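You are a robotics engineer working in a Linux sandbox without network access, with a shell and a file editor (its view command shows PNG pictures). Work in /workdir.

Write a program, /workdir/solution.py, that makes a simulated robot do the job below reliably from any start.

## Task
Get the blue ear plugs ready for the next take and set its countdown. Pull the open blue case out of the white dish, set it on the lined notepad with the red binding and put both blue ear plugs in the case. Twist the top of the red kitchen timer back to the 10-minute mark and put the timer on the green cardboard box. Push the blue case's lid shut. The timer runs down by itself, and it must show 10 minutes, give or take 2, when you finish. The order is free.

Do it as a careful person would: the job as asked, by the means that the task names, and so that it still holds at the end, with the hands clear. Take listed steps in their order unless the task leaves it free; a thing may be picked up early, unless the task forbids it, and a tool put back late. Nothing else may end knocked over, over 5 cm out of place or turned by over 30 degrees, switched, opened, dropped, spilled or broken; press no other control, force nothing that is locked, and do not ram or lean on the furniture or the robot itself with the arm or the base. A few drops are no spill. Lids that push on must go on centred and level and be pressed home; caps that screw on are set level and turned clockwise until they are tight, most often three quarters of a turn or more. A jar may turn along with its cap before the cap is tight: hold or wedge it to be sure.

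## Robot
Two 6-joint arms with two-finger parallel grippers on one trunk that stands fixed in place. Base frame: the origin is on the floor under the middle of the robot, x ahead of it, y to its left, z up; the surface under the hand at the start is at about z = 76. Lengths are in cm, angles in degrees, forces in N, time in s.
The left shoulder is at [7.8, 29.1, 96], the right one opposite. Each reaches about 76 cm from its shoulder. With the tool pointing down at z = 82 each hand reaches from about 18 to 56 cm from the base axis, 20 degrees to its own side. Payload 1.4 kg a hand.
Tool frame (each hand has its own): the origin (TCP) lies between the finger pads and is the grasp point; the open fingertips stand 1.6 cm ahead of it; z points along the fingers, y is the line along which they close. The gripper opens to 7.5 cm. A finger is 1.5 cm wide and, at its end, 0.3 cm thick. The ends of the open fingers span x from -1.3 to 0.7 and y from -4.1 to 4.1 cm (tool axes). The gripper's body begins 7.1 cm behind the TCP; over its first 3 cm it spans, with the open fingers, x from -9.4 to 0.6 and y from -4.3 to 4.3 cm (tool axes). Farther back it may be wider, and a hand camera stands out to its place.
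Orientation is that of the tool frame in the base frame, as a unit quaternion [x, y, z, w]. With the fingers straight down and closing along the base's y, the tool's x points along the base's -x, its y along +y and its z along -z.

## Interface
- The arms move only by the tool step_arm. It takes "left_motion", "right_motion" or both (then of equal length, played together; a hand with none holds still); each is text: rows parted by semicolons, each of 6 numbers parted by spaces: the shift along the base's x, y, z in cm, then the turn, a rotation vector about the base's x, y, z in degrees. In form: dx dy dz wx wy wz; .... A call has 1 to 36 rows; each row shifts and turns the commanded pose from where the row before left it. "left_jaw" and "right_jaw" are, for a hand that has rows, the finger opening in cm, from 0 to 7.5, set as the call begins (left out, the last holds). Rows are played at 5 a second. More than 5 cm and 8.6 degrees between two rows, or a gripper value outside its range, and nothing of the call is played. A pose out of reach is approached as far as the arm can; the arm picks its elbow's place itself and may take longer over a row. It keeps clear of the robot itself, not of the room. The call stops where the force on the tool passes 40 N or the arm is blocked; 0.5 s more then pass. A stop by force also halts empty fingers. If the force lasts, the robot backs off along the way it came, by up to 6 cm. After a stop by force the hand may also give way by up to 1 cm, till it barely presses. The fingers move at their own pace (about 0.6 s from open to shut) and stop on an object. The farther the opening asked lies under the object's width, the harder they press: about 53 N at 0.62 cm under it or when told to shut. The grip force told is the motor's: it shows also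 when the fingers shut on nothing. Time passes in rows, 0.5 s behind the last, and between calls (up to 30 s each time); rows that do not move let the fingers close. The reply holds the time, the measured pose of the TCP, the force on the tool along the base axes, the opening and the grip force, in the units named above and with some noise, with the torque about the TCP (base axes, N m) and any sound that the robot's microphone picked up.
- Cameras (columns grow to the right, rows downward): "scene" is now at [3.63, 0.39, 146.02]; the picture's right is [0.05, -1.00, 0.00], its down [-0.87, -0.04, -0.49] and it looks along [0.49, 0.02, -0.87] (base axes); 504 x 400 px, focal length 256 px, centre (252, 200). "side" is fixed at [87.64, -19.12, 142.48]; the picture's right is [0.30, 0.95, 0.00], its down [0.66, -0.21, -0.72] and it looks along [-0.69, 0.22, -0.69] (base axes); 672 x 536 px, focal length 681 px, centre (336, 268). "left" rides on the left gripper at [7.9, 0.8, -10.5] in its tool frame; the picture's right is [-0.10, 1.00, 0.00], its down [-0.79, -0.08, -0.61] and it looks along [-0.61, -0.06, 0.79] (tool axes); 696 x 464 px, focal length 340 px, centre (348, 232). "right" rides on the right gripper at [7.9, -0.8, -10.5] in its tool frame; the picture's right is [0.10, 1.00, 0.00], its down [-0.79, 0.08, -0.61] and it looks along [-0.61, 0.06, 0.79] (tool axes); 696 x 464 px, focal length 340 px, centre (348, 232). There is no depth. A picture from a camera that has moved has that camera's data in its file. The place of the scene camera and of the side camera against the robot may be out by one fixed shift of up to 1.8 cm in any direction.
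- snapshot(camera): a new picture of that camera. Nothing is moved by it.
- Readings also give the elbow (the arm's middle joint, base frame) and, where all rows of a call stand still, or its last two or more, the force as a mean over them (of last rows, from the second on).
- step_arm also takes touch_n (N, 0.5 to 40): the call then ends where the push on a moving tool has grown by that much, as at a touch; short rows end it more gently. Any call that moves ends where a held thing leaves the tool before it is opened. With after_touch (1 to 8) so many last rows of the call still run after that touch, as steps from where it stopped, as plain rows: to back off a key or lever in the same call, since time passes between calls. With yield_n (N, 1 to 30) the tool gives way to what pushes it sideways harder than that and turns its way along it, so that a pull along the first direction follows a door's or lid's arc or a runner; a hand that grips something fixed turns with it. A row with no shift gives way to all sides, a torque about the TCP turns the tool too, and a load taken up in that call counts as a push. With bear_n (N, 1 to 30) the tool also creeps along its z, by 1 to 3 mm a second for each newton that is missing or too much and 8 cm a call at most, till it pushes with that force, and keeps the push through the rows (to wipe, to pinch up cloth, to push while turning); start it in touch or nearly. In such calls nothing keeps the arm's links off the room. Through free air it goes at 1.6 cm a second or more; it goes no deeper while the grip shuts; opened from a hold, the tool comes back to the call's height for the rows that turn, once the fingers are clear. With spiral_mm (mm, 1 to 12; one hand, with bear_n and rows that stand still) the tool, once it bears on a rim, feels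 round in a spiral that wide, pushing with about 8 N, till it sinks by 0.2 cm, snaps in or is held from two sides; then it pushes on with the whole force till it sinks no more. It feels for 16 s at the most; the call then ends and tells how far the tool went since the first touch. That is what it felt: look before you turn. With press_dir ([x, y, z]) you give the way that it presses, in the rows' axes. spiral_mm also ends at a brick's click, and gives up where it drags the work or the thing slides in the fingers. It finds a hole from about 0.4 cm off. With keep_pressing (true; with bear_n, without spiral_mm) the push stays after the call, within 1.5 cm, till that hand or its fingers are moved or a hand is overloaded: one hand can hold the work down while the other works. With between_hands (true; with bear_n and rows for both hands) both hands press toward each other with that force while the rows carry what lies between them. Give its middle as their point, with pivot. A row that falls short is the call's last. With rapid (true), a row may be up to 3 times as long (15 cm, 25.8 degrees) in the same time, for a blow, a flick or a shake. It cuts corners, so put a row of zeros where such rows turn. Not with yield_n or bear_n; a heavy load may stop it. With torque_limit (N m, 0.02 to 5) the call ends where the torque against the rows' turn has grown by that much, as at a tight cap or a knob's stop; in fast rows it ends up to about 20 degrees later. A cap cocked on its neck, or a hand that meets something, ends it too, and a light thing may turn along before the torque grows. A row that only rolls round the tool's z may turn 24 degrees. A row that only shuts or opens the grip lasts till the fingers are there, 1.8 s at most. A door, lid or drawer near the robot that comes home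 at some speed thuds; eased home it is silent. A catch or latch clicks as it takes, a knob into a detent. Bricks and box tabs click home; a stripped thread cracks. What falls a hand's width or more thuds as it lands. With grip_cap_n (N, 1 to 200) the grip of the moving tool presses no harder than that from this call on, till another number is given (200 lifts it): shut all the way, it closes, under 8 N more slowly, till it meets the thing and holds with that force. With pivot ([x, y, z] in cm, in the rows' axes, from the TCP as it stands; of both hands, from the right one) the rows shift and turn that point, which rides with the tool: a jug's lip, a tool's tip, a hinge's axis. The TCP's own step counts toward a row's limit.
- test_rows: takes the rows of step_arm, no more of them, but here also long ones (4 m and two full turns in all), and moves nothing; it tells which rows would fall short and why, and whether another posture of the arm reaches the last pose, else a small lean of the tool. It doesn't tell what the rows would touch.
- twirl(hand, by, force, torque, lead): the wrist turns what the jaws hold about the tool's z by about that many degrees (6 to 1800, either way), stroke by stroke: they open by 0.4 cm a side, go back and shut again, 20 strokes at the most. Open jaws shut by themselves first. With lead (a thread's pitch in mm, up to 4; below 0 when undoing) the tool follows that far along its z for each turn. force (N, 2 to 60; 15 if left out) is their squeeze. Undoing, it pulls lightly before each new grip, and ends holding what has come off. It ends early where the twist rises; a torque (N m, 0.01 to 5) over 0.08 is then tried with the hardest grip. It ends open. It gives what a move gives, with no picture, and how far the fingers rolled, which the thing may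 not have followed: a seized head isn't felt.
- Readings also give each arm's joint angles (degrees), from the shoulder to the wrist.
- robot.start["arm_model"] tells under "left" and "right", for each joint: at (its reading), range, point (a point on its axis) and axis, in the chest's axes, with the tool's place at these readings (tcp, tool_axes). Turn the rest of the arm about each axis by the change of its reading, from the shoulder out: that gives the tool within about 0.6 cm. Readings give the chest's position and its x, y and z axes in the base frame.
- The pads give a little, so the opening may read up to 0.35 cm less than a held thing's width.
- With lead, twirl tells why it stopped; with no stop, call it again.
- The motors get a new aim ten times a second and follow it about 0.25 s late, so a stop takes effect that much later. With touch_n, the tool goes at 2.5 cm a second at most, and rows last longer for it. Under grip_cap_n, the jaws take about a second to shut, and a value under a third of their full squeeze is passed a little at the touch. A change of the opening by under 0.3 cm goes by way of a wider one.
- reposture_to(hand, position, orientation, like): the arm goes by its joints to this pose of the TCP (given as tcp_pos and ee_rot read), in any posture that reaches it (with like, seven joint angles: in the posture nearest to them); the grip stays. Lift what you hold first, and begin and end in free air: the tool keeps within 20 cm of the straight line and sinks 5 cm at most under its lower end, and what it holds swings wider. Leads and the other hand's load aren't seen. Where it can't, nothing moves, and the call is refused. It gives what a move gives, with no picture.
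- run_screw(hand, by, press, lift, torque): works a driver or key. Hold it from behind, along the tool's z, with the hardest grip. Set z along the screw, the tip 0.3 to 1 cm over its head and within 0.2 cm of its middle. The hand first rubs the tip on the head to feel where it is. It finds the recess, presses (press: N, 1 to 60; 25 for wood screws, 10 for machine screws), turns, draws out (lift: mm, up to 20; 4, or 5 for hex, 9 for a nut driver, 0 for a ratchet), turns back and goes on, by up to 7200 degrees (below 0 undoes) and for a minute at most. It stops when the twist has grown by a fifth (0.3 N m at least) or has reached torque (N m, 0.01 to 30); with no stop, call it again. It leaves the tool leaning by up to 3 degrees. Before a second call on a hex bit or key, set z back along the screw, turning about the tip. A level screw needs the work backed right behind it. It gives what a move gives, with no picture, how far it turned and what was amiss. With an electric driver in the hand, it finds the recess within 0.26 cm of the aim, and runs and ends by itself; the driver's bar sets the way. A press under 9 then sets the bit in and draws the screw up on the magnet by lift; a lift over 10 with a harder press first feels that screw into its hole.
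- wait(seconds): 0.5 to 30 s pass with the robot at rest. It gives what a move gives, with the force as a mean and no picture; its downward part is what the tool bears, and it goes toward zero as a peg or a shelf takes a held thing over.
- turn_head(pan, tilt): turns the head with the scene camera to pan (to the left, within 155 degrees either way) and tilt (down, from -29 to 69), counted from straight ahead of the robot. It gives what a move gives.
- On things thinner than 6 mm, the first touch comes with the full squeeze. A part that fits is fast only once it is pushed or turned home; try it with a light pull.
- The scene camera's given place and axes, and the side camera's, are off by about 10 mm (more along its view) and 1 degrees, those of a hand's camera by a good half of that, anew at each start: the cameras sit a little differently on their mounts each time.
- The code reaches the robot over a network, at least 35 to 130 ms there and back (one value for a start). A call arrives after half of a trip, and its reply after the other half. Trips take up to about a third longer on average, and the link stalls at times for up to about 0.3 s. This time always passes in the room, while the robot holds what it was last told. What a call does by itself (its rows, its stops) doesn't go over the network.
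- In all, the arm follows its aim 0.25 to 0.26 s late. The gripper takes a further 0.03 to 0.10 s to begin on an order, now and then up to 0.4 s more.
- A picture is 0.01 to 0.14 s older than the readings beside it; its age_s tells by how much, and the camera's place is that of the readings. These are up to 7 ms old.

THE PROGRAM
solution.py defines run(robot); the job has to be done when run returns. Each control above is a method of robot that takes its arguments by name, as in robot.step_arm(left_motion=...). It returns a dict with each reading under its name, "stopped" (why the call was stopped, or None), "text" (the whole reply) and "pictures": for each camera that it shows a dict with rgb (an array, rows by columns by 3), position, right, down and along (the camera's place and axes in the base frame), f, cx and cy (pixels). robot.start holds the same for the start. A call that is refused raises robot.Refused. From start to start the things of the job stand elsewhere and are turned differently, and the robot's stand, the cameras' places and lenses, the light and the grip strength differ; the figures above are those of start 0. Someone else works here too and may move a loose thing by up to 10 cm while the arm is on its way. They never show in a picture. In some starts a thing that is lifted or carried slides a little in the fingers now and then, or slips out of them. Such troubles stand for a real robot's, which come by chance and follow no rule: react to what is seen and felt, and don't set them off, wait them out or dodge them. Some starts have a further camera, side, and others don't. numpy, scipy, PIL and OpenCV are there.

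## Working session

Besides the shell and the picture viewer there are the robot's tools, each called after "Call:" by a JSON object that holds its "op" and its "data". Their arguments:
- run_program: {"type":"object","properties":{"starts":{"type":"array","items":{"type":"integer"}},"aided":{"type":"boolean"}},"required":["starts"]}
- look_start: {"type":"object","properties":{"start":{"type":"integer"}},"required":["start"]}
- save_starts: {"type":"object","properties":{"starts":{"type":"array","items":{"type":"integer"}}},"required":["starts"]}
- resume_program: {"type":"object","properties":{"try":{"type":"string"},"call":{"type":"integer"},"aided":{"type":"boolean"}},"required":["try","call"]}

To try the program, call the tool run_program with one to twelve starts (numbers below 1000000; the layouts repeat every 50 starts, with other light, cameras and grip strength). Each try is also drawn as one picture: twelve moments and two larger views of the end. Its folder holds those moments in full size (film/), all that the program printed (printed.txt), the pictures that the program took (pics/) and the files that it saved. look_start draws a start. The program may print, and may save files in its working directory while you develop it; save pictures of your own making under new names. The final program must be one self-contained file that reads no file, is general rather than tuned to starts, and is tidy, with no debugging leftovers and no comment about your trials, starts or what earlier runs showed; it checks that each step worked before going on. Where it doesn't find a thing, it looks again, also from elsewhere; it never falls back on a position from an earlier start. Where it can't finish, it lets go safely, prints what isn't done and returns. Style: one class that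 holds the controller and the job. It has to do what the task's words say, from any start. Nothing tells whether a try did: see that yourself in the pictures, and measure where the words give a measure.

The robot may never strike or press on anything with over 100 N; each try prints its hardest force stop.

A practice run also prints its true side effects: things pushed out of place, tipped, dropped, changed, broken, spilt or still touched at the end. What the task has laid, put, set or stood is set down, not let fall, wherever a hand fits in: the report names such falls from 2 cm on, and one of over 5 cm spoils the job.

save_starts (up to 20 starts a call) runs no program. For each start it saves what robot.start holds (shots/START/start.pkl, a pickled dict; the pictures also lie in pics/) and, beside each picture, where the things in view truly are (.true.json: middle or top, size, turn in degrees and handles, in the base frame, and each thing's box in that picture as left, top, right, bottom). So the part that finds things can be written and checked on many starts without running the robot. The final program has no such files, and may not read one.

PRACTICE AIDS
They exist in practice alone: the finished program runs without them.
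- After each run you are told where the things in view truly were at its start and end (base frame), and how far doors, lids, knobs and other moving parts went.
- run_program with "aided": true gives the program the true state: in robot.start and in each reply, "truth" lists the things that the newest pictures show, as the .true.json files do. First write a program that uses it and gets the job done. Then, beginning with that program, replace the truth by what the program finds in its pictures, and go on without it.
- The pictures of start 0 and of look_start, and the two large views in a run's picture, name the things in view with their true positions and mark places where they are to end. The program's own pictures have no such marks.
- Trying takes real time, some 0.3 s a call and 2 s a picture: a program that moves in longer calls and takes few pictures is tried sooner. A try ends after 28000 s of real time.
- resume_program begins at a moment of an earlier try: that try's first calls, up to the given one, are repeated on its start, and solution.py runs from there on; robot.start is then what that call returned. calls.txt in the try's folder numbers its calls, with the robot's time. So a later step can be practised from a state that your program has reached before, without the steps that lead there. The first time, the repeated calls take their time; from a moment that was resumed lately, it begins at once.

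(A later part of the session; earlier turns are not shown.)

Call:
{"op": "run_program", "data": {"starts": [25,3,22], "aided": true}}

```text
start 25: the program ran to its end; ended at 84 s after 79 calls; force stops 0; side effects: none; picture: runs/006_start25/film.png
truly, at the start (base frame, cm): ear plug case middle [50.0, 9.0, 77.6], turned -90.0 degrees; test log pad middle [35.1, 4.5, 76.3], turned -7.0 degrees; two-flange ear plug middle [21.8, 7.4, 76.6], turned -17.0 degrees; two-flange ear plug middle [25.5, 4.2, 76.6], turned 6.0 degrees; dial middle [36.0, -15.0, 80.8], turned to 104.2 degrees (shut 0.0, open 355.0); kitchen timer middle [36.0, -15.0, 77.7], turned -90.0 degrees; large ear plug box middle [56.2, -10.2, 77.3], turned 95.0 degrees; ear plug case lid middle [46.7, 9.0, 80.1], turned to 120.0 degrees (shut 0.0, open 170.0); drying dish middle [50.0, 9.0, 77.2], turned -90.0 degrees; table tripod middle [50.1, -42.8, 94.2], turned -90.0 degrees
truly, at the end (base frame, cm): ear plug case middle [50.0, 9.0, 77.6], turned -90.0 degrees; test log pad middle [35.1, 4.5, 76.3], turned -7.0 degrees; two-flange ear plug middle [21.8, 7.4, 76.6], turned -17.0 degrees; two-flange ear plug middle [25.5, 4.2, 76.6], turned 6.0 degrees; dial middle [36.0, -15.0, 80.8], turned to 95.8 degrees (shut 0.0, open 355.0); kitchen timer middle [36.0, -15.0, 77.7], turned -90.0 degrees; large ear plug box middle [56.2, -10.2, 77.3], turned 95.0 degrees; ear plug case lid middle [46.7, 9.0, 80.1], turned to 120.0 degrees (shut 0.0, open 170.0); drying dish middle [50.0, 9.0, 77.2], turned -90.0 degrees; right mouse button middle [64.8, -25.4, 78.5], slid to -0.0 (shut 0.0, open 0.1); mouse wheel middle [65.5, -26.6, 78.4], turned to -0.0 degrees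 (shut 0.0, open 360.0); left mouse button middle [66.6, -27.6, 78.5], slid to -0.0 (shut 0.0, open 0.1); computer mouse middle [67.4, -25.1, 77.7], turned -141.0 degrees; table tripod middle [50.1, -42.8, 94.2], turned -90.0 degrees; camera cable middle [61.4, -38.1, 89.2]; laptop power plug middle [66.3, -31.8, 83.8], turned -154.0 degrees
truly, parts that move: dial turns from 0 (shut) to 355 (open) degrees: 104.2 at the start, 95.8 to 104.2 on the way, 95.8 at the end; ear plug case lid turns from 0 (shut) to 170 (open) degrees: 120 at the start, 120 to 120 on the way, 120 at the end; right mouse button slides from 0 (shut) to 1 (open) mm: -0 at the start, -0 to -0 on the way, -0 at the end; mouse wheel turns from 0 (shut) to 360 (open) degrees: -0 at the start, -0 to -0 on the way, -0 at the end; left mouse button slides from 0 (shut) to 1 (open) mm: -0 at the start, -0 to -0 on the way, -0 at the end; laptop power button slides from 0 (shut) to 1 (open) mm: -0 at the start, -0 to -0 on the way, -0 at the end; delete key slides from 0 (shut) to 1 (open) mm: -0 at the start, -0 to -0 on the way, -0 at the end; camera swivel arm turns from -90 (shut) to 90 (open) degrees: -0 at the start, -0 to -0 on the way, -0 at the end

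start 3: the program ran to its end; ended at 88 s after 79 calls; force stops 0; side effects: none; picture: runs/006_start3/film.png
truly, at the start (base frame, cm): ear plug case middle [55.0, 14.0, 77.6], turned -90.0 degrees; test log pad middle [40.1, 2.4, 76.3], turned -87.0 degrees; two-flange ear plug middle [35.6, 22.0, 76.5], turned -85.0 degrees; two-flange ear plug middle [28.7, -7.5, 76.6], turned -10.0 degrees; dial middle [41.0, -10.0, 80.8], turned to 104.2 degrees (shut 0.0, open 355.0); kitchen timer middle [41.0, -10.0, 77.7], turned -90.0 degrees; large ear plug box middle [66.4, -6.9, 77.3], turned -84.0 degrees; ear plug case lid middle [51.7, 14.0, 80.1], turned to 120.0 degrees (shut 0.0, open 170.0); drying dish middle [55.0, 14.0, 77.2], turned -90.0 degrees; table tripod middle [55.1, -37.8, 94.2], turned -90.0 degrees; pocket camera middle [55.0, -40.1, 109.4], turned -112.0 degrees; camera swivel arm middle [55.6, -38.5, 114.3], turned to -0.0 degrees (shut -90.0, open 90.0); mobile phone middle [50.3, -45.5, 108.4], turned -112.0 degrees; camera head middle [55.3, -39.6, 114.6], turned to -0.0 degrees (shut -45.0, open 45.0); camera cable middle [66.4, -33.1, 89.2]; right mouse button middle [69.8, -20.4, 78.5], slid to -0.0 (shut 0.0, open 0.1)
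truly, at the end (base frame, cm): ear plug case middle [55.0, 14.0, 77.6], turned -90.0 degrees; test log pad middle [40.1, 2.4, 76.3], turned -87.0 degrees; two-flange ear plug middle [35.6, 22.0, 76.5], turned -85.0 degrees; two-flange ear plug middle [28.7, -7.5, 76.6], turned -10.0 degrees; dial middle [41.0, -10.0, 80.8], turned to 95.4 degrees (shut 0.0, open 355.0); kitchen timer middle [41.0, -10.0, 77.7], turned -90.0 degrees; large ear plug box middle [66.4, -6.9, 77.3], turned -84.0 degrees; ear plug case lid middle [51.7, 14.0, 80.1], turned to 120.0 degrees (shut 0.0, open 170.0); drying dish middle [55.0, 14.0, 77.2], turned -90.0 degrees; right mouse button middle [69.8, -20.4, 78.5], slid to -0.0 (shut 0.0, open 0.1); mouse wheel middle [70.5, -21.6, 78.4], turned to -0.0 degrees (shut 0.0, open 360.0); left mouse button middle [71.6, -22.6, 78.5], slid to -0.0 (shut 0.0, open 0.1); computer mouse middle [72.4, -20.1, 77.7], turned -141.0 degrees; table tripod middle [55.1, -37.8, 94.2], turned -90.0 degrees; camera cable middle [66.4, -33.1, 89.2]; laptop power plug middle [71.3, -26.8, 83.8], turned -154.0 degrees
truly, parts that move: dial turns from 0 (shut) to 355 (open) degrees: 104.2 at the start, 95.4 to 104.2 on the way, 95.4 at the end; ear plug case lid turns from 0 (shut) to 170 (open) degrees: 120 at the start, 120 to 120 on the way, 120 at the end; camera swivel arm turns from -90 (shut) to 90 (open) degrees: -0 at the start, -0 to -0 on the way, -0 at the end; camera head turns from -45 (shut) to 45 (open) degrees: -0 at the start, -0 to -0 on the way, -0 at the end; right mouse button slides from 0 (shut) to 1 (open) mm: -0 at the start, -0 to -0 on the way, -0 at the end; mouse wheel turns from 0 (shut) to 360 (open) degrees: -0 at the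 start, -0 to -0 on the way, -0 at the end; ear plug case lid turns from 0 (shut) to 170 (open) degrees: 120 at the start, 120 to 120 on the way, 120 at the end; ear plug case lid turns from 0 (shut) to 170 (open) degrees: 26 at the start, 26 to 26 on the way, 26 at the end

start 22: the program ran to its end; ended at 86 s after 79 calls; force stops 0; side effects: none; picture: runs/006_start22/film.png
truly, at the start (base frame, cm): ear plug case middle [50.0, 14.0, 77.6], turned -90.0 degrees; test log pad middle [36.3, 6.3, 76.3], turned 179.0 degrees; two-flange ear plug middle [35.0, 26.0, 76.6], turned 130.0 degrees; two-flange ear plug middle [22.1, 15.2, 76.6], turned 173.0 degrees; dial middle [36.0, -10.0, 80.8], turned to 104.2 degrees (shut 0.0, open 355.0); kitchen timer middle [36.0, -10.0, 77.7], turned -90.0 degrees; large ear plug box middle [51.3, -14.4, 77.3], turned -167.0 degrees; ear plug case lid middle [46.7, 14.0, 80.1], turned to 120.0 degrees (shut 0.0, open 170.0); drying dish middle [50.0, 14.0, 77.2], turned -90.0 degrees; table tripod middle [50.1, -37.7, 94.2], turned -90.0 degrees; pocket camera middle [50.0, -40.1, 109.4], turned -112.0 degrees; camera swivel arm middle [50.6, -38.5, 114.3], turned to -0.0 degrees (shut -90.0, open 90.0); camera head middle [50.3, -39.5, 114.6], turned to -0.0 degrees (shut -45.0, open 45.0); mobile phone middle [45.3, -45.4, 108.4], turned -112.0 degrees; camera cable middle [61.4, -33.1, 89.2]; right mouse button middle [64.8, -20.4, 78.5], slid to -0.0 (shut 0.0, open 0.1)
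truly, at the end (base frame, cm): ear plug case middle [50.0, 14.0, 77.6], turned -91.0 degrees; test log pad middle [36.3, 6.3, 76.3], turned 179.0 degrees; two-flange ear plug middle [35.0, 26.0, 76.6], turned 130.0 degrees; two-flange ear plug middle [22.1, 15.2, 76.6], turned 173.0 degrees; dial middle [36.0, -10.0, 80.8], turned to 95.7 degrees (shut 0.0, open 355.0); kitchen timer middle [36.0, -10.0, 77.7], turned -90.0 degrees; large ear plug box middle [51.3, -14.4, 77.3], turned -167.0 degrees; ear plug case lid middle [46.7, 14.1, 80.1], turned to 120.0 degrees (shut 0.0, open 170.0); drying dish middle [50.0, 14.0, 77.2], turned -90.0 degrees; right mouse button middle [64.8, -20.4, 78.5], slid to -0.0 (shut 0.0, open 0.1); mouse wheel middle [65.5, -21.6, 78.4], turned to -0.0 degrees (shut 0.0, open 360.0); left mouse button middle [66.6, -22.6, 78.5], slid to -0.0 (shut 0.0, open 0.1); computer mouse middle [67.4, -20.1, 77.7], turned -141.0 degrees; table tripod middle [50.1, -37.7, 94.2], turned -90.0 degrees; camera cable middle [61.4, -33.1, 89.2]; laptop power plug middle [66.3, -26.8, 83.8], turned -154.0 degrees
truly, parts that move: dial turns from 0 (shut) to 355 (open) degrees: 104.2 at the start, 95.7 to 104.2 on the way, 95.7 at the end; ear plug case lid turns from 0 (shut) to 170 (open) degrees: 120 at the start, 120 to 120 on the way, 120 at the end; camera swivel arm turns from -90 (shut) to 90 (open) degrees: -0 at the start, -0 to -0 on the way, -0 at the end; camera head turns from -45 (shut) to 45 (open) degrees: -0 at the start, -0 to -0 on the way, -0 at the end; right mouse button slides from 0 (shut) to 1 (open) mm: -0 at the start, -0 to -0 on the way, -0 at the end; mouse wheel turns from 0 (shut) to 360 (open) degrees: -0 at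 the start, -0 to -0 on the way, -0 at the end; ear plug case lid turns from 0 (shut) to 170 (open) degrees: 120 at the start, 120 to 120 on the way, 120 at the end; ear plug case lid turns from 0 (shut) to 170 (open) degrees: 26 at the start, 26 to 26 on the way, 26 at the end
```

```bash
cd /workdir; ls; ls runs dev src; cat src/a_geo.py
```

```text
__pycache__
dev
pics
runs
shots
solution.py
src
start0
dev:
base.py
cal1.py
cal2.py
cal3.py
cal_004_start1.pkl
cal_004_start25.pkl
col.py
common.py
ex1.py
ex2.py
ex3.py
ex4.py
fing.py
kin.py
lib.py
m.png
mk.sh
mont.py
o.txt
scenes0.png
scenes1.png
scenes2.png
t.py
t_find.py
v0.py

runs:
003_start0
004_start1
004_start25
005_start1
006_start22
006_start25
006_start3

src:
a_geo.py
b_vis.py
c_ctl.py
z_dev.py
"""Pack the blue ear plugs into their case on the notepad and set the kitchen timer.

Lengths are in cm and angles in degrees. Things are found by their colour and
located by fitting their outlines. Every picture also refines, in one Kalman
filter, how the arms and cameras truly lie against their readings.
"""
from types import SimpleNamespace

import cv2
import numpy as np
from scipy.ndimage import gaussian_filter1d, map_coordinates
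from scipy.spatial.transform import Rotation

HANDS = ('left', 'right')
TABLE = 76.0
UP = np.array([0.0, 0.0, 1.0])
WIDE = 7.5
TIP = 1.6

PAD_HEIGHT, BOX_HEIGHT, DISH_FLOOR = 0.68, 2.6, 0.8
CASE_RADIUS, CASE_HEIGHT = 1.95, 1.6
TIMER_RADIUS = 3.1


# ---------------------------------------------------------------- geometry

def turn(vector):
    """Rotation matrix of a rotation vector."""
    return cv2.Rodrigues(np.radians(np.asarray(vector, float)))[0]


def turn_between(first, second):
    """Rotation vector that takes one orientation to another."""
    return Rotation.from_matrix(second @ first.T).as_rotvec(degrees=True)


def heading(yaw):
    return np.array([np.cos(np.radians(yaw)), np.sin(np.radians(yaw)), 0.0])


def yaw_of(vector):
    return np.degrees(np.arctan2(vector[1], vector[0]))


def wrap(angle, period=360.0):
    return (angle + period / 2) % period - period / 2


def apart(first, second):
    """Distance between two places, seen from above."""
    return np.hypot(first[0] - second[0], first[1] - second[1])


def tool_axes(yaw, lean=0.0):
    """Fingers down, the camera looking along yaw, the fingertips tipped forward by lean."""
    return turn(UP * yaw) @ turn([0, -lean, 0]) @ np.diag([-1.0, 1.0, -1.0])


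def block(xs, ys, zs):
    return np.array([[x, y, z] for x in xs for y in ys for z in zs], float)


def lathe(profile, sides=36):
    """Corners of a round body with these (radius, height) pairs."""
    ring = np.array([heading(a) for a in np.arange(sides) * 360 / sides])
    return np.vstack([radius * ring + height * UP for radius, height in profile])


def robust_fit(misfit, first, mean, information, scales, weight=1.0):
    """Gauss-Newton with a prior and a narrowing Cauchy loss: the values and their information."""
    values = np.array(first, float)
    for scale in scales:
        errors = misfit(values)
        slopes = np.array([misfit(values + step) - errors for step in np.eye(len(values)) * 2e-3]) / 2e-3
        weighted = slopes * weight / (scale ** 2 + errors ** 2)
        total = information + weighted @ slopes.T
        values -= np.linalg.solve(total, information @ (values - mean) + weighted @ errors)
    return values, total


# ---------------------------------------------------------------- arms

JOINTS = [0, 1, 3, 4, 5, 6]
MID_POSTURE = np.array([30.0, 40.0, 75.0, 60.0, 90.0, 0.0])
# An arm's errors: joint offsets, joint gains, shift and tilt of its foot, and the joints' present play.
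PLAY = np.array([0.15, 0.15, 0.15, 0.2, 0.2, 0.2])
ARM_SPREAD = np.r_[[1.5] * 6, [0.7, 1.5, 1.5, 1.5, 1.0, 0.3], [0.9] * 3, [0.7] * 2, PLAY]


def forward(arm, joints, errors=None):
    """Tool place and axes, and the joints' points and axes; with errors, where they truly are."""
    axes, shift = np.eye(3), np.zeros(3)
    if errors is not None:
        joints = joints + errors[:6] + errors[6:12] * (joints - MID_POSTURE) / 100 + errors[17:]
        axes = turn([errors[15], errors[16], 0.0])
        shift = arm.points[0] - axes @ arm.points[0] + errors[12:15]
    points, directions = [], []
    for axis, point, angle in zip(arm.axes, arm.points, joints - arm.at):
        points.append(axes @ point + shift)
        directions.append(axes @ axis)
        axes = axes @ turn(axis * angle)
        shift = points[-1] - axes @ point
    return axes @ arm.tcp + shift, axes @ arm.tool, np.array(points), np.array(directions)


def inverse(arm, place, axes, near=MID_POSTURE, errors=None):
    """Joint angles for a tool pose, heedless of their ranges; None if the arm is too short."""
    joints = np.array(near, float)
    for _ in range(30):
        at, at_axes, points, directions = forward(arm, joints, errors)
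        miss = np.r_[place - at, 20 * np.radians(turn_between(at_axes, axes))]
        if np.linalg.norm(miss) < 0.005:
            return joints
        slopes = np.vstack([np.cross(directions, at - points).T, 20 * directions.T])
        step = np.degrees(np.linalg.solve(slopes.T @ slopes + 0.05 * np.eye(6), slopes.T @ miss))
        joints += step * min(1.0, 25 / np.abs(step).max())
    return None


def gripper_parts(gap):
    """The fingers and the gripper's body as convex pieces in the tool frame."""
    sections = [block([0.52, -0.85], [0, 0.3], [TIP]), block([0.6, -2.8], [0, 0.75], [-1.2]),
                block([0.6, -4.8], [0, 2.4], [-5.0]), block([0.6, -9.0], [0, 2.5], [-7.1])]
    parts = [(np.vstack(pair) + [0, gap / 2, 0]) * [1, side, 1]
             for side in (1, -1) for pair in zip(sections, sections[1:])]
    return parts + [block([0.6, -9.4], [-4.6, 4.6], [-6.2, -10.5])]
```

```bash
cd /workdir; cat src/b_vis.py
```

```text
# ---------------------------------------------------------------- shapes
# A thing's pose is x, y, z, yaw and a bend: the case's lid angle or a plug's tilt.

CASE_BODY = lathe([(CASE_RADIUS, 0.0), (CASE_RADIUS, CASE_HEIGHT)])
HINGE = np.array([2.0, 0.0, CASE_HEIGHT])
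LID = [lathe([(2.0, 0.0), (2.0, 0.4)]) - [2.0, 0, 0], block([-3.9, -4.55], [-0.45, 0.45], [0.0, 0.3])]
PLUG = [lathe(profile, 14)[:, [2, 0, 1]] for profile in (
    [(0.15, 1.3), (0.38, 1.08), (0.52, 0.6)], [(0.35, 0.6), (0.53, 0.3), (0.58, 0.0)],
    [(0.27, 0.0), (0.27, -1.3)])]
BINDING = block([-5.3, 5.3], [5.9, 7.45], [0.0, 0.72])
SHEET = block([-5.25, 5.25], [-7.4, 5.9], [PAD_HEIGHT])
BOX = block([-3.0, 3.0], [-4.5, 4.5], [0.0, BOX_HEIGHT])
DISH = lathe([(3.0, 0.0), (5.53, 2.3)])
TIMER_CAP = lathe([(TIMER_RADIUS, 5.25), (2.75, 6.02), (2.0, 6.25)])


def case_parts(lid_angle):
    swing = turn([0, lid_angle, 0])
    return [CASE_BODY] + [part @ swing.T + HINGE for part in LID]


def plug_parts(tilt):
    tip = turn([0, -tilt, 0])
    return [part @ tip.T + 0.56 * UP for part in PLUG]


def kind(colour, parts, yaws=(0,), bend=0.0, bend_spread=0.01):
    return SimpleNamespace(colour=colour, parts=parts, yaws=yaws, bend=bend, bend_spread=bend_spread)


KINDS = {
    'notepad': kind('red', lambda _: [BINDING], range(0, 360, 15)),
    'box': kind('green', lambda _: [BOX], range(0, 180, 15)),
    'timer': kind('red', lambda _: [TIMER_CAP]),
    'dish': kind('white', lambda _: [DISH]),
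    'case': kind('blue', case_parts, range(0, 360, 20), 120.0, 8.0),
    'plug': kind('blue', plug_parts, range(0, 360, 20), 5.0, 8.0),
}


def placed(parts, pose):
    spin = turn(UP * pose[3])
    return [part @ spin.T + pose[:3] for part in parts]


def shape(name, pose):
    return placed(KINDS[name].parts(pose[4]), pose)


# ---------------------------------------------------------------- pictures

CONTRAST = {'blue': [-1, 0, 1], 'red': [1, -1, 0], 'green': [-1, 1, 0], 'white': [0, 0, 1]}


def open_picture(picture):
    """A picture with its camera and its colour masks."""
    rgb = cv2.GaussianBlur(picture['rgb'].astype(np.float32), (0, 0), 0.7)
    hue, saturation, value = np.moveaxis(cv2.cvtColor(rgb, cv2.COLOR_RGB2HSV), -1, 0)
    masks = {'blue': (hue > 195) & (hue < 250) & (saturation > 0.33) & (value * saturation > 14),
             'red': ((hue < 15) | (hue > 340)) & (saturation > 0.42) & (value > 35),
             'green': (hue > 115) & (hue < 180) & (saturation > 0.25) & (value > 18),
             'white': (saturation < 0.24) & (value > min(1.4 * np.median(value[:200]), 200))}
    axes = Rotation.from_matrix(np.array([picture['right'], picture['down'], picture['along']]).T)
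    return SimpleNamespace(rgb=rgb, masks=masks, hidden=np.zeros(hue.shape, np.uint8), blobs={},
                           place=np.array(picture['position'], float), axes=axes.as_matrix(),
                           focal=picture['f'], centre=np.array([picture['cx'], picture['cy']]) - 0.5)


def project(view, points):
    seen = (points - view.place) @ view.axes
    return view.focal * seen[..., :2] / np.maximum(seen[..., 2:], 0.5) + view.centre


def on_level(view, pixel, height):
    """Where the ray of a pixel meets this height."""
    ray = view.axes @ np.r_[(pixel - view.centre) / view.focal, 1.0]
    return view.place + ray * (height - view.place[2]) / min(ray[2], -1e-3)


def sample(image, pixels):
    return map_coordinates(image, [pixels[..., 1], pixels[..., 0]], output=float, order=1, mode='nearest')


def in_sight(view, pixels):
    """Which pixels lie in the picture and aren't covered by the robot."""
    inside = (pixels > 3).all(-1) & (pixels < np.array(view.hidden.shape[::-1]) - 4).all(-1)
    return inside & (sample(view.hidden, pixels) < 0.5)


def paint(view, image, parts):
    for part in parts:
        if ((part - view.place) @ view.axes[:, 2]).max() > 1:
            cv2.fillConvexPoly(image, cv2.convexHull(np.round(project(view, part)).astype(np.int32)), 1)
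    return image


def blobs(view, colour):
    """Patches of a colour, each with its area, its middle and the sharp points of its edge."""
    if colour not in view.blobs:
        mask = cv2.morphologyEx(view.masks[colour].astype(np.uint8), cv2.MORPH_CLOSE, np.ones((3, 3), np.uint8))
        contrast = view.rgb @ np.float32(CONTRAST[colour])
        steps = np.arange(-3.5, 3.6, 0.25)
        view.blobs[colour] = []
        for contour in cv2.findContours(mask, cv2.RETR_EXTERNAL, cv2.CHAIN_APPROX_NONE)[0]:
            moments = cv2.moments(contour)
            if moments['m00'] < 2:
                continue
            line = gaussian_filter1d(contour[:, 0].astype(float), 1.2, axis=0, mode='wrap')
            outward = (np.roll(line, -1, 0) - np.roll(line, 1, 0))[:, ::-1] * [-1, 1]
            outward /= np.linalg.norm(outward, axis=1, keepdims=True) + 1e-9
            profile = sample(contrast, line[:, None] + outward[:, None] * steps[:, None])
            fall = -4 * gaussian_filter1d(profile, 2, axis=1, order=1, mode='nearest')
            offset = steps[fall.argmax(1)]
            edge = line + outward * offset[:, None]
            edge = edge[(abs(offset) < 3) & (fall.max(1) > 3) & in_sight(view, edge)]
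            view.blobs[colour].append(SimpleNamespace(
                area=moments['m00'] + len(line) / 2, length=len(edge), edge=edge[::len(edge) // 130 + 1],
                middle=np.array([moments['m10'], moments['m01']]) / moments['m00']))
    return view.blobs[colour]


def outside(pixels, corners):
    """Signed distance of points from the convex hull of some corners."""
    hull = corners[cv2.convexHull(corners.astype(np.float32), returnPoints=False)[:, 0]]
    normals = (np.concatenate([hull[1:], hull[:1]]) - hull)[:, ::-1] * [1, -1]
    normals /= np.hypot(*normals.T)[:, None] + 1e-12
    return (pixels @ normals.T - (normals * hull).sum(1)).max(1)


def off_outline(view, pixels, parts):
    return np.min([outside(pixels, project(view, part)) for part in parts], axis=0)


def silhouette(view, parts):
    """Area, middle and girth of the hull of a shape in the picture."""
    hull = cv2.convexHull(project(view, np.vstack(parts)).astype(np.float32))
    moments = cv2.moments(hull)
    area = max(moments['m00'], 1e-6)
    return area, np.array([moments['m10'], moments['m01']]) / area, cv2.arcLength(hull, True)


def fit_blob(view, name, blob, level, known=None):
    """The pose in which a thing that stands at this level explains a blob best, or None."""
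    model = KINDS[name]
    middle = np.vstack(model.parts(model.bend)).mean(0)
    spot = on_level(view, blob.middle, level + middle[2])
    guesses = [np.r_[spot - turn(UP * yaw) @ middle, yaw, model.bend] for yaw in model.yaws]
    if not (5 < spot[0] < 85 and abs(spot[1]) < 55):
        guesses = []
    if name == 'notepad':
        guesses = [pose for pose in guesses if paper_share(view, pose) > 0.5]
    if known is not None and off_outline(view, blob.middle[None], shape(name, known))[0] < 15:
        guesses.append(known)
    if not guesses or not 0.15 < blob.area / silhouette(view, shape(name, guesses[-1]))[0] < 1.7:
        return None

    def misfit(pose):
        return off_outline(view, blob.edge, shape(name, pose))

    guesses.sort(key=lambda pose: np.mean(abs(misfit(pose))))
    information = np.diag(np.array([5, 5, 0.25, 60, model.bend_spread]) ** -2.0)
    fits = [robust_fit(misfit, pose, np.r_[pose[:2], level, pose[3:]], information, (6, 4, 2.5, 1.5, 1, 1),
                       20 / len(blob.edge))[0] for pose in guesses[:3 if model.colour == 'blue' else 1]]
    pose = min(fits, key=lambda fit: np.mean(np.minimum(abs(misfit(fit)), 3)))
    girth = silhouette(view, shape(name, pose))[2]
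    share = np.mean(abs(misfit(pose)) < 1.2 + girth / 400)
    return SimpleNamespace(name=name, pose=pose, blob=blob, share=share, cover=share * blob.length / girth)


def paper_share(view, pose):
    """How much of the page next to the binding would be white if the notepad lay so."""
    spots = placed([block(np.linspace(-4, 4, 5), [4.5, 3.0, 1.0], [PAD_HEIGHT])], pose)[0]
    pixels = project(view, spots)
    pixels = pixels[in_sight(view, pixels)]
    return sample(view.masks['white'], pixels).mean() if len(pixels) > 3 else 0.0


def paper_edge(view, pose):
    """Points of white edges that lie near the outline of the notepad's page."""
    edge = np.vstack([np.zeros((0, 2))] + [blob.edge for blob in blobs(view, 'white') if blob.area > 200])
    sheet = placed([SHEET], pose)
    return edge[abs(off_outline(view, edge, sheet)) < 2 + silhouette(view, sheet)[2] / 70]


def sightings(view, name, level, known=None):
    """All good fits of a kind of thing in a picture, the best first."""
    fits = [fit_blob(view, name, blob, level, known) for blob in blobs(view, KINDS[name].colour) if blob.length > 6]
    return sorted((fit for fit in fits if fit and fit.share > 0.62 and fit.cover > 0.35), key=lambda fit: -fit.cover)


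def locate_camera(view, gap):
    """Where a hand camera truly sits in the tool frame, from the outline of the open fingers."""
    corners = np.array([[0.615, 1.97, -4.2], [0.593, 0.746, -1.22], [0.506, 0.306, TIP],
                        [0.506, 0.035, TIP], [-0.845, 0.035, TIP], [-3.65, 0.035, -2.5]]) + [0, gap / 2, 0]
    stretches = [(a + (b - a) * k, b - a) for a, b, count in zip(corners, corners[1:], (16, 10, 2, 6, 20))
                 for k in (np.arange(count) + 0.5) / count * 0.8 + 0.1]
    points, along = np.array(stretches).transpose(1, 0, 2)
    points, along = np.vstack([points, points * [1, -1, 1]]), np.vstack([along, along * [-1, 1, -1]])
    outward = (project(view, points + 0.01 * along) - project(view, points))[:, ::-1] * [-1, 1]
    outward /= np.linalg.norm(outward, axis=1, keepdims=True)
    seen = (points - view.place) @ view.axes

    def pixels(shift, spin=np.eye(3)):
        moved = (seen - shift) @ spin
        return view.focal * moved[..., :2] / moved[..., 2:] + view.centre

    grey = view.rgb[..., :2].mean(2)
    slope = np.dstack(np.gradient(cv2.GaussianBlur(np.log(np.minimum(grey, 130) + 10), (0, 0), 2.5))[::-1])
    shifts = block(np.arange(-1.6, 1.61, 0.1), np.arange(-1.6, 1.61, 0.1), np.arange(-3.6, 3.61, 0.3))
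    spots = np.clip(np.round(pixels(shifts[:, None])).astype(int), 0, np.array(grey.shape[::-1]) - 1)
    scores = np.clip((slope[spots[..., 1], spots[..., 0]] * outward).sum(2), -0.06, 0.06).mean(1)
    mount = np.r_[shifts[scores.argmax()], 0, 0, 0]
    for reach in (6, 3, 2):
        steps = np.arange(-reach, reach + 0.01, 0.125)
        guess = pixels(mount[:3], turn(mount[3:]))
        profile = sample(grey, guess[:, None] + outward[:, None] * steps[:, None])
        rise = 8 * gaussian_filter1d(profile, 5, axis=1, order=1, mode='nearest')
        edge = guess + outward * steps[rise.argmax(1)][:, None]
        mount = robust_fit(lambda m: ((pixels(m[:3], turn(m[3:])) - edge) * outward).sum(1), mount, np.zeros(6),
                           np.diag([0.1] * 3 + [5.0] * 3), (2, 1, 0.5, 0.5), rise.max(1) > 1.5)[0]
    return view.place + view.axes @ mount[:3], view.axes @ turn(mount[3:])
```

```bash
cd /workdir; cat src/c_ctl.py; cat src/z_dev.py; cat dev/ex4.py; cat dev/mk.sh
```

```text
# ---------------------------------------------------------------- the controller and the job

PARKED = np.array([5.0, -5.0, 105.0, 72.0, 90.0, 0.0])
FRICTION = np.zeros(6)
SCENE_SPREAD = np.array([1.2, 1.2, 1.8, 0.8, 0.8, 0.8])


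class EarPlugJob:
    """Drives the robot through the job. A step that can't be finished raises RuntimeError."""

    def __init__(self, robot):
        self.robot = robot
        self.reply = robot.start
        self.arms = {hand: self.describe_arm(hand) for hand in HANDS}
        spreads = dict(left=ARM_SPREAD, right=ARM_SPREAD, scene=SCENE_SPREAD, **{name: np.ones(6) for name in KINDS})
        ends = np.cumsum([len(spread) for spread in spreads.values()])
        self.slots = {name: np.arange(end - len(spreads[name]), end) for name, end in zip(spreads, ends)}
        self.state = np.zeros(ends[-1])
        self.doubt = np.diag(np.concatenate(list(spreads.values())) ** 2)
        self.levels = {name: TABLE for name in KINDS} | {'case': TABLE + DISH_FLOOR}
        self.known = set()
        self.held = None

    def describe_arm(self, hand):
        model = self.reply['arm_model'][hand]
        chest = np.array(self.reply['chest position'])
        at, ranges, points, axes = (np.array(model[key], float)[JOINTS] for key in ('at', 'range', 'point', 'axis'))
        arm = SimpleNamespace(at=at, ranges=ranges, points=points + chest, tcp=model['tcp'] + chest,
                              axes=axes / np.linalg.norm(axes, axis=1, keepdims=True),
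                              tool=Rotation.from_matrix(np.transpose(model['tool_axes'])).as_matrix(), joints=at)
        arm.joints = arm.aim = inverse(arm, *self.reading(hand), at)
        return arm

    # ------------------------------------------------------------ moving

    def reading(self, hand):
        return np.array(self.reply[hand + '_tcp_pos']), Rotation.from_quat(self.reply[hand + '_ee_rot']).as_matrix()

    def gap(self, hand):
        return self.reply[hand + '_finger_gap']

    def errors(self, hand):
        return self.state[self.slots[hand]]

    def tool(self, hand):
        """Where the tool truly is: its place and its axes."""
        return forward(self.arms[hand], self.arms[hand].joints, self.errors(hand))[:2]

    def posture(self, hand, place, axes, margin=2.5):
        """Joint angles that truly bring the tool to a pose, or None if it is out of reach."""
        arm = self.arms[hand]
        joints = inverse(arm, place, axes, errors=self.errors(hand))
        if joints is None:
            return None
        joints = wrap(joints)
        return joints if (abs(joints - arm.ranges.mean(1)) < np.diff(arm.ranges)[:, 0] / 2 - margin).all() else None

    def take(self, reply):
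        """Keep a reply's readings. The play of a joint that has moved is no longer known."""
        self.reply = reply
        for hand, arm in self.arms.items():
            before, arm.joints = arm.joints, inverse(arm, *self.reading(hand), arm.joints)
            kept = np.ones(len(self.state))
            play = self.slots[hand][-6:]
            kept[play] = np.exp(-np.sqrt(abs(arm.joints - before) / 40))
            self.state *= kept
            self.doubt *= np.outer(kept, kept)
            self.doubt[play, play] += (1 - kept[play] ** 2) * PLAY ** 2

    def drive(self, routes, jaw=None, pace=4.5, rest=0, **options):
        """Lead the hands through lists of joint angles in one call; True if they went all the way."""
        paths = {}
        for hand, route in routes.items():
            arm = self.arms[hand]
            path = [arm.aim]
            for joints in route:
                poses = [forward(arm, between)[:2] for between in np.linspace(path[-1], joints, 9)]
                rows = max(max(np.linalg.norm(b[0] - a[0]) / pace, np.linalg.norm(turn_between(a[1], b[1])) / 8)
                           for a, b in zip(poses, poses[1:]))
                path.extend(np.linspace(path[-1], joints, int(8 * rows) + 2)[1:])
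            paths[hand] = path
        length = max(max(map(len, paths.values())) + rest, 2)
        paths = {hand: path + path[-1:] * (length - len(path)) for hand, path in paths.items()}
        return all(self.play({hand: path[first:first + 37] for hand, path in paths.items()}, jaw, options)
                   for first in range(0, length - 1, 36))

    def play(self, paths, jaw, options):
        call = dict(options)
        for hand, path in paths.items():
            poses = [forward(self.arms[hand], joints)[:2] for joints in path]
            rows = [np.r_[b[0] - a[0], turn_between(a[1], b[1])] for a, b in zip(poses, poses[1:])]
            call[hand + '_motion'] = '; '.join(' '.join(f'{value:.4f}' for value in row) for row in rows)
            if jaw is not None:
                call[hand + '_jaw'] = float(np.clip(jaw, 0, WIDE))
        self.take(self.robot.step_arm(**call))
        whole = not self.reply['stopped'] and 'out of reach' not in self.reply['text']
        for hand, path in paths.items():
            self.arms[hand].aim = path[-1] if whole else self.aim_after_stop(hand, path)
        return whole

    def aim_after_stop(self, hand, path):
        arm = self.arms[hand]
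        line = np.vstack([np.linspace(a, b, 12) for a, b in zip(path, path[1:])])
        place, axes = self.reading(hand)
        poses = [forward(arm, joints)[:2] for joints in line]
        misses = [np.hypot(np.linalg.norm(p - place), np.linalg.norm(turn_between(a, axes)) / 8) for p, a in poses]
        return line[np.argmin(misses)] if min(misses) < 1.0 else arm.joints

    def go(self, hand, *poses, **options):
        """Move the tool through poses, aiming past the last by what the joints' friction holds back."""
        route = [self.posture(hand, *pose) for pose in poses]
        if any(joints is None for joints in route):
            raise RuntimeError(f'the {hand} hand cannot reach that far')
        last_leg = route[-1] - ([self.arms[hand].joints] + route)[-2]
        route[-1] = route[-1] + FRICTION * np.tanh(last_leg / 0.15)
        return self.drive({hand: route}, **options)

    def grip(self, hand, jaw, **options):
        self.drive({hand: []}, jaw, **options)
        return self.gap(hand)

    # ------------------------------------------------------------ seeing

    def pose(self, name):
        return self.state[self.slots[name][:5]]

    def calibrate_camera(self, hand):
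        """Find how a hand's camera sits against its fingers, which have to be open."""
        view = open_picture(self.robot.snapshot(camera=hand)['pictures'][hand])
        place, axes = self.reading(hand)
        view.place, view.axes = (view.place - place) @ axes, axes.T @ view.axes
        self.arms[hand].mount = locate_camera(view, self.gap(hand))

    def put_camera(self, view, errors):
        if view.camera == 'scene':
            view.place, view.axes = view.told[0] + errors[:3], turn(errors[3:]) @ view.told[1]
        else:
            arm = self.arms[view.camera]
            place, axes = forward(arm, view.joints, errors)[:2]
            view.place, view.axes = place + axes @ arm.mount[0], axes @ arm.mount[1]

    def picture(self, camera):
        """A new picture, with the camera where it truly is and the robot masked out."""
        view = open_picture(self.robot.snapshot(camera=camera)['pictures'][camera])
        view.camera, view.told = camera, (view.place, view.axes)
        view.joints = self.arms[camera].joints if camera in HANDS else None
        self.put_camera(view, self.errors(camera))
        ball = lathe([(2.5, -4.0), (4.6, 0.0), (2.5, 4.0)], 8)
        for hand, arm in self.arms.items():
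            place, axes, points, _ = forward(arm, arm.joints, self.errors(hand))
            parts = gripper_parts(self.gap(hand))
            if hand != camera:
                paint(view, view.hidden, [np.vstack([ball + a, ball + b]) for a, b in zip(points, points[1:])
                                          if min((np.array([a, b]) - view.place) @ view.axes[:, 2]) > 5])
                parts.append(block([0, 10], [-2.5, 2.5], [-9.5, -13.5]))
            paint(view, view.hidden, [part @ axes.T + place for part in parts])
        view.hidden = cv2.dilate(view.hidden, np.ones((7, 7), np.uint8))
        return view

    def look(self, camera, names=('notepad', 'box', 'timer', 'dish', 'case')):
        """Take a picture and learn from the standing things in it; view.found tells which were seen."""
        view = self.picture(camera)
        view.found = {}
        for name in names:
            if name != self.held:
                fits = sightings(view, name, self.levels[name], self.pose(name) if name in self.known else None)
                if fits:
                    view.found[name] = fits[0]
                    self.learn(view, fits[0])
        return view

    def renew(self, name, pose):
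        """Forget where a thing was and start again from this pose."""
        slot = self.slots[name]
        self.state[slot] = np.r_[pose[:2], self.levels[name], pose[3:], 0.0]
        self.doubt[slot, :] = self.doubt[:, slot] = 0.0
        self.doubt[slot, slot] = np.array([5, 5, 0.04, 60, KINDS[name].bend_spread, 0.4]) ** 2
        self.known.add(name)

    def learn(self, view, fit):
        """Kalman update from one outline. A thing that is too far from where it was has been moved."""
        slot = self.slots[fit.name]
        both = np.r_[self.slots[view.camera], slot]
        paper = paper_edge(view, fit.pose) if fit.name == 'notepad' else np.zeros((0, 2))

        def misfit(values):
            self.put_camera(view, values[:-6])
            errors = off_outline(view, fit.blob.edge, shape(fit.name, values[-6:-1])) - values[-1]
            return np.r_[errors, off_outline(view, paper, placed([SHEET], values[-6:-1]))] if len(paper) else errors

        if fit.name not in self.known:
            self.renew(fit.name, fit.pose)
        self.state[slot[5]] = self.doubt[slot[5], :] = self.doubt[:, slot[5]] = 0.0
        self.doubt[slot, slot] += np.array([0.02, 0.02, 0.0, 0.3, KINDS[fit.name].bend_spread / 4, 0.4]) ** 2
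        for _ in range(2):
            mean, information = self.state[both], np.linalg.inv(self.doubt[np.ix_(both, both)])
            first = np.r_[mean[:-6], fit.pose, 0.0]
            first[-3] = mean[-3] + wrap(first[-3] - mean[-3], 180 if fit.name == 'box' else 360)
            weight = min(fit.blob.length / 6, 15 if len(paper) == 0 else 25) / (len(fit.blob.edge) + len(paper))
            values, total = robust_fit(misfit, first, mean, information, (2, 1, 0.7, 0.7), weight)
            fit.surprise = (values - mean) @ information @ (values - mean)
            self.trace(view, fit)  #DEV
            if fit.surprise < 25:
                break
            self.renew(fit.name, fit.pose)
        gain = self.doubt[:, both] @ information
        self.state += gain @ (values - mean)
        self.doubt += gain @ (np.linalg.inv(total) - self.doubt[np.ix_(both, both)]) @ gain.T
        self.put_camera(view, self.errors(view.camera))

    # ---- development helpers
    def trace(self, view, fit):
        DEV.cur.append('%s%s(%.0f)' % ('!' if fit.surprise > 25 else '', fit.name[:3], fit.surprise))


import pickle, time, builtins
np.set_printoptions(precision=2, suppress=True, linewidth=200)
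DEV = SimpleNamespace(cur=[], log=[], moves=[], T={}, out=[], calls=[])
TN = {'notepad': 'test log pad', 'box': 'large ear plug box', 'timer': 'kitchen timer', 'dish': 'drying dish', 'case': 'ear plug case', 'lid': 'ear plug case lid', 'dial': 'dial'}


def say(*a):
    DEV.out.append(' '.join(str(x) for x in a))


def note(r):
    pl = [t for t in r.get('truth', []) if t['name'] == 'two-flange ear plug']
    for t in r.get('truth', []): DEV.T[t['name']] = t
    if pl: DEV.T['plugs'] = pl


def true(*names):
    o = []
    for n in names:
        for t in (DEV.T.get('plugs', []) if n == 'plugs' else [DEV.T[TN[n]]] if TN[n] in DEV.T else []):
            o.append('%s %s %s %s %s' % (n, t['centre'], t.get('yaw', ''), t.get('tilt', ''), t.get('now', '')))
    if o: say('      TRUE', ' | '.join(o))


class Tap:
    def __init__(s, robot): s._r = robot; s.start = robot.start; s.Refused = robot.Refused; note(robot.start); DEV.calls.append(('start', {}, robot.start))
    def __getattr__(s, n):
        def f(**k):
            r = getattr(s._r, n)(**k); note(r)
            DEV.calls.append((n, k, {a: ({c: {x: y for x, y in p.items() if x != 'rgb'} for c, p in b.items()} if a == 'pictures' else b) for a, b in r.items()}))
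            return r
        return f


class DevJob(EarPlugJob):
    def play(self, paths, jaw, options):
        before = {h: self.arms[h].joints for h in paths}
        ok = super().play(paths, jaw, options); r = self.reply
        extra = {k: v for k, v in r.items() if not (k.startswith(('left_', 'right_', 'chest', 'head', 'left joints', 'right joints')) or k in ('stopped', 'text', 'time', 'truth', 'pictures'))}
        for h in paths:
            a = self.arms[h]; DEV.moves.append((h, before[h], np.array(paths[h]), a.aim, a.joints, ok, r[h + '_force']))
            p, R = self.tool(h)
            say('#%d t=%.1f' % (len(DEV.calls) - 1, r['time']), h[0], p, 'y%.0f l%.0f' % (yaw_of(np.cross(R[:, 1], UP)), np.degrees(np.arcsin(-R[2, 0]))), 'e', self.reading(h)[0] - forward(a, a.aim)[0],
                'F', r[h + '_force'], 'gap', r[h + '_finger_gap'], r[h + '_grip_force'], (r['stopped'] or '')[:70], extra or '')
        return ok
    def picture(self, camera):
        v = super().picture(camera); v.n = len(DEV.calls) - 1; v.truth = dict(DEV.T); DEV.log.append(v); v.gap = self.gap(camera) if camera in HANDS else 0
        if len(DEV.log) > 6: DEV.log[-7] = slim(DEV.log[-7])
        return v
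    def look(self, camera, *a, **k):
        DEV.cur = []; t = time.process_time()
        v = super().look(camera, *a, **k)
        say('   #%d look' % v.n, camera, ' '.join(DEV.cur), '%.1fs' % (time.process_time() - t))
        return v
    def tell(self, *names):
        say('      EST', ' | '.join('%s %s' % (n, self.pose(n)) for n in names))


def slim(v):
    return SimpleNamespace(**{k: x for k, x in vars(v).items() if k not in ('rgb', 'masks', 'hidden', 'blobs')})


def run(robot):
    job = DevJob(Tap(robot))
    try:
        experiment(job)
    except BaseException:
        import traceback; say(traceback.format_exc()); raise
    finally:
        open('out.txt', 'w').write('\n'.join(DEV.out) + '\n')
        pickle.dump(dict(views=[slim(v) for v in DEV.log], moves=DEV.moves, state=job.state, arms=job.arms, slots=job.slots, calls=DEV.calls), open('log.pkl', 'wb'))


def survey(j):
    j.take(j.robot.turn_head(pan=0, tilt=58))
    j.drive({h: [PARKED] for h in HANDS}, WIDE, rest=1)
    for h in HANDS: j.calibrate_camera(h)
    j.look('scene')
    for h in HANDS: j.look(h)

def over(j, h, c, yaw, lean, back, up):
    R = tool_axes(yaw, lean); p = np.r_[c[:2], TABLE + up] - heading(yaw) * back
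    if j.posture(h, p, R, 4) is None: say('skip', p, yaw, lean); return None
    j.go(h, (p, R), rest=1); return j.look(h)

def experiment(j):
    survey(j); j.tell('notepad', 'box', 'timer', 'dish', 'case')
    c = j.pose('case')
    over(j, 'left', j.pose('notepad'), -30, 0, 8, 19)
    over(j, 'left', j.pose('notepad'), -90, 0, 6, 14)
    over(j, 'left', j.pose('notepad'), 40, 0, 6, 14)
    for a in [(0, 25, 14, 14), (-20, 25, 6, 12), (-20, 30, 6, 7), (-60, 25, 6, 9), (-90, 20, 6, 9), (-60, 25, 3, 10), (10, 25, 4, 11)]:
        over(j, 'left', c, *a); j.tell('case')
    j.go('left', (np.array([35, 12, 88.]), tool_axes(-30)), jaw=4.5)
    for t in DEV.T0:
        for a in [(-30, 0, 1, 9), (-30, 0, 0.5, 3.8), (-75, 10, 1, 3.8), (-115, 0, 0.5, 3.8), (15, 0, 0.5, 3.8), (-30, 30, 2, 4), (-30, 0, 1, 9)]:
            v = over(j, 'left', t['centre'], *a)
            if v:
                f = [f for f in sightings(v, 'plug', TABLE) if apart(f.pose, t['centre']) < 3]
                if f: v.found['plug'] = f[0]; say('   plug', f[0].pose, t['centre'], t['yaw'], t['tilt'])
    j.drive({'left': [PARKED]}, WIDE)
    c = j.pose('timer')
    for a in [(30, 0, 12, 19), (80, 0, 6, 14), (-20, 5, 6, 14), (10, 20, 8, 10), (10, 40, 9, 7), (10, 45, 6, 5), (10, 25, 5, 5.5), (10, 25, 2, 5.5), (10, 25, 2, 9), (50, 25, 5, 9), (-40, 25, 5, 9)]:
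        over(j, 'right', c, *a); j.tell('timer')
    j.tell('notepad', 'box', 'timer', 'dish', 'case'); true('notepad', 'box', 'timer', 'dish', 'case')
    say(j.errors('left'), j.errors('right'), j.errors('scene'))
_e = experiment
def experiment(j):
    DEV.T0 = DEV.T['plugs']; _e(j)
#!/bin/bash
cd /workdir; cat src/a_geo.py src/b_vis.py src/c_ctl.py $(ls src/d_*.py 2>/dev/null) src/z_dev.py "$@" > solution.py; python3 -m py_compile solution.py && echo built
```

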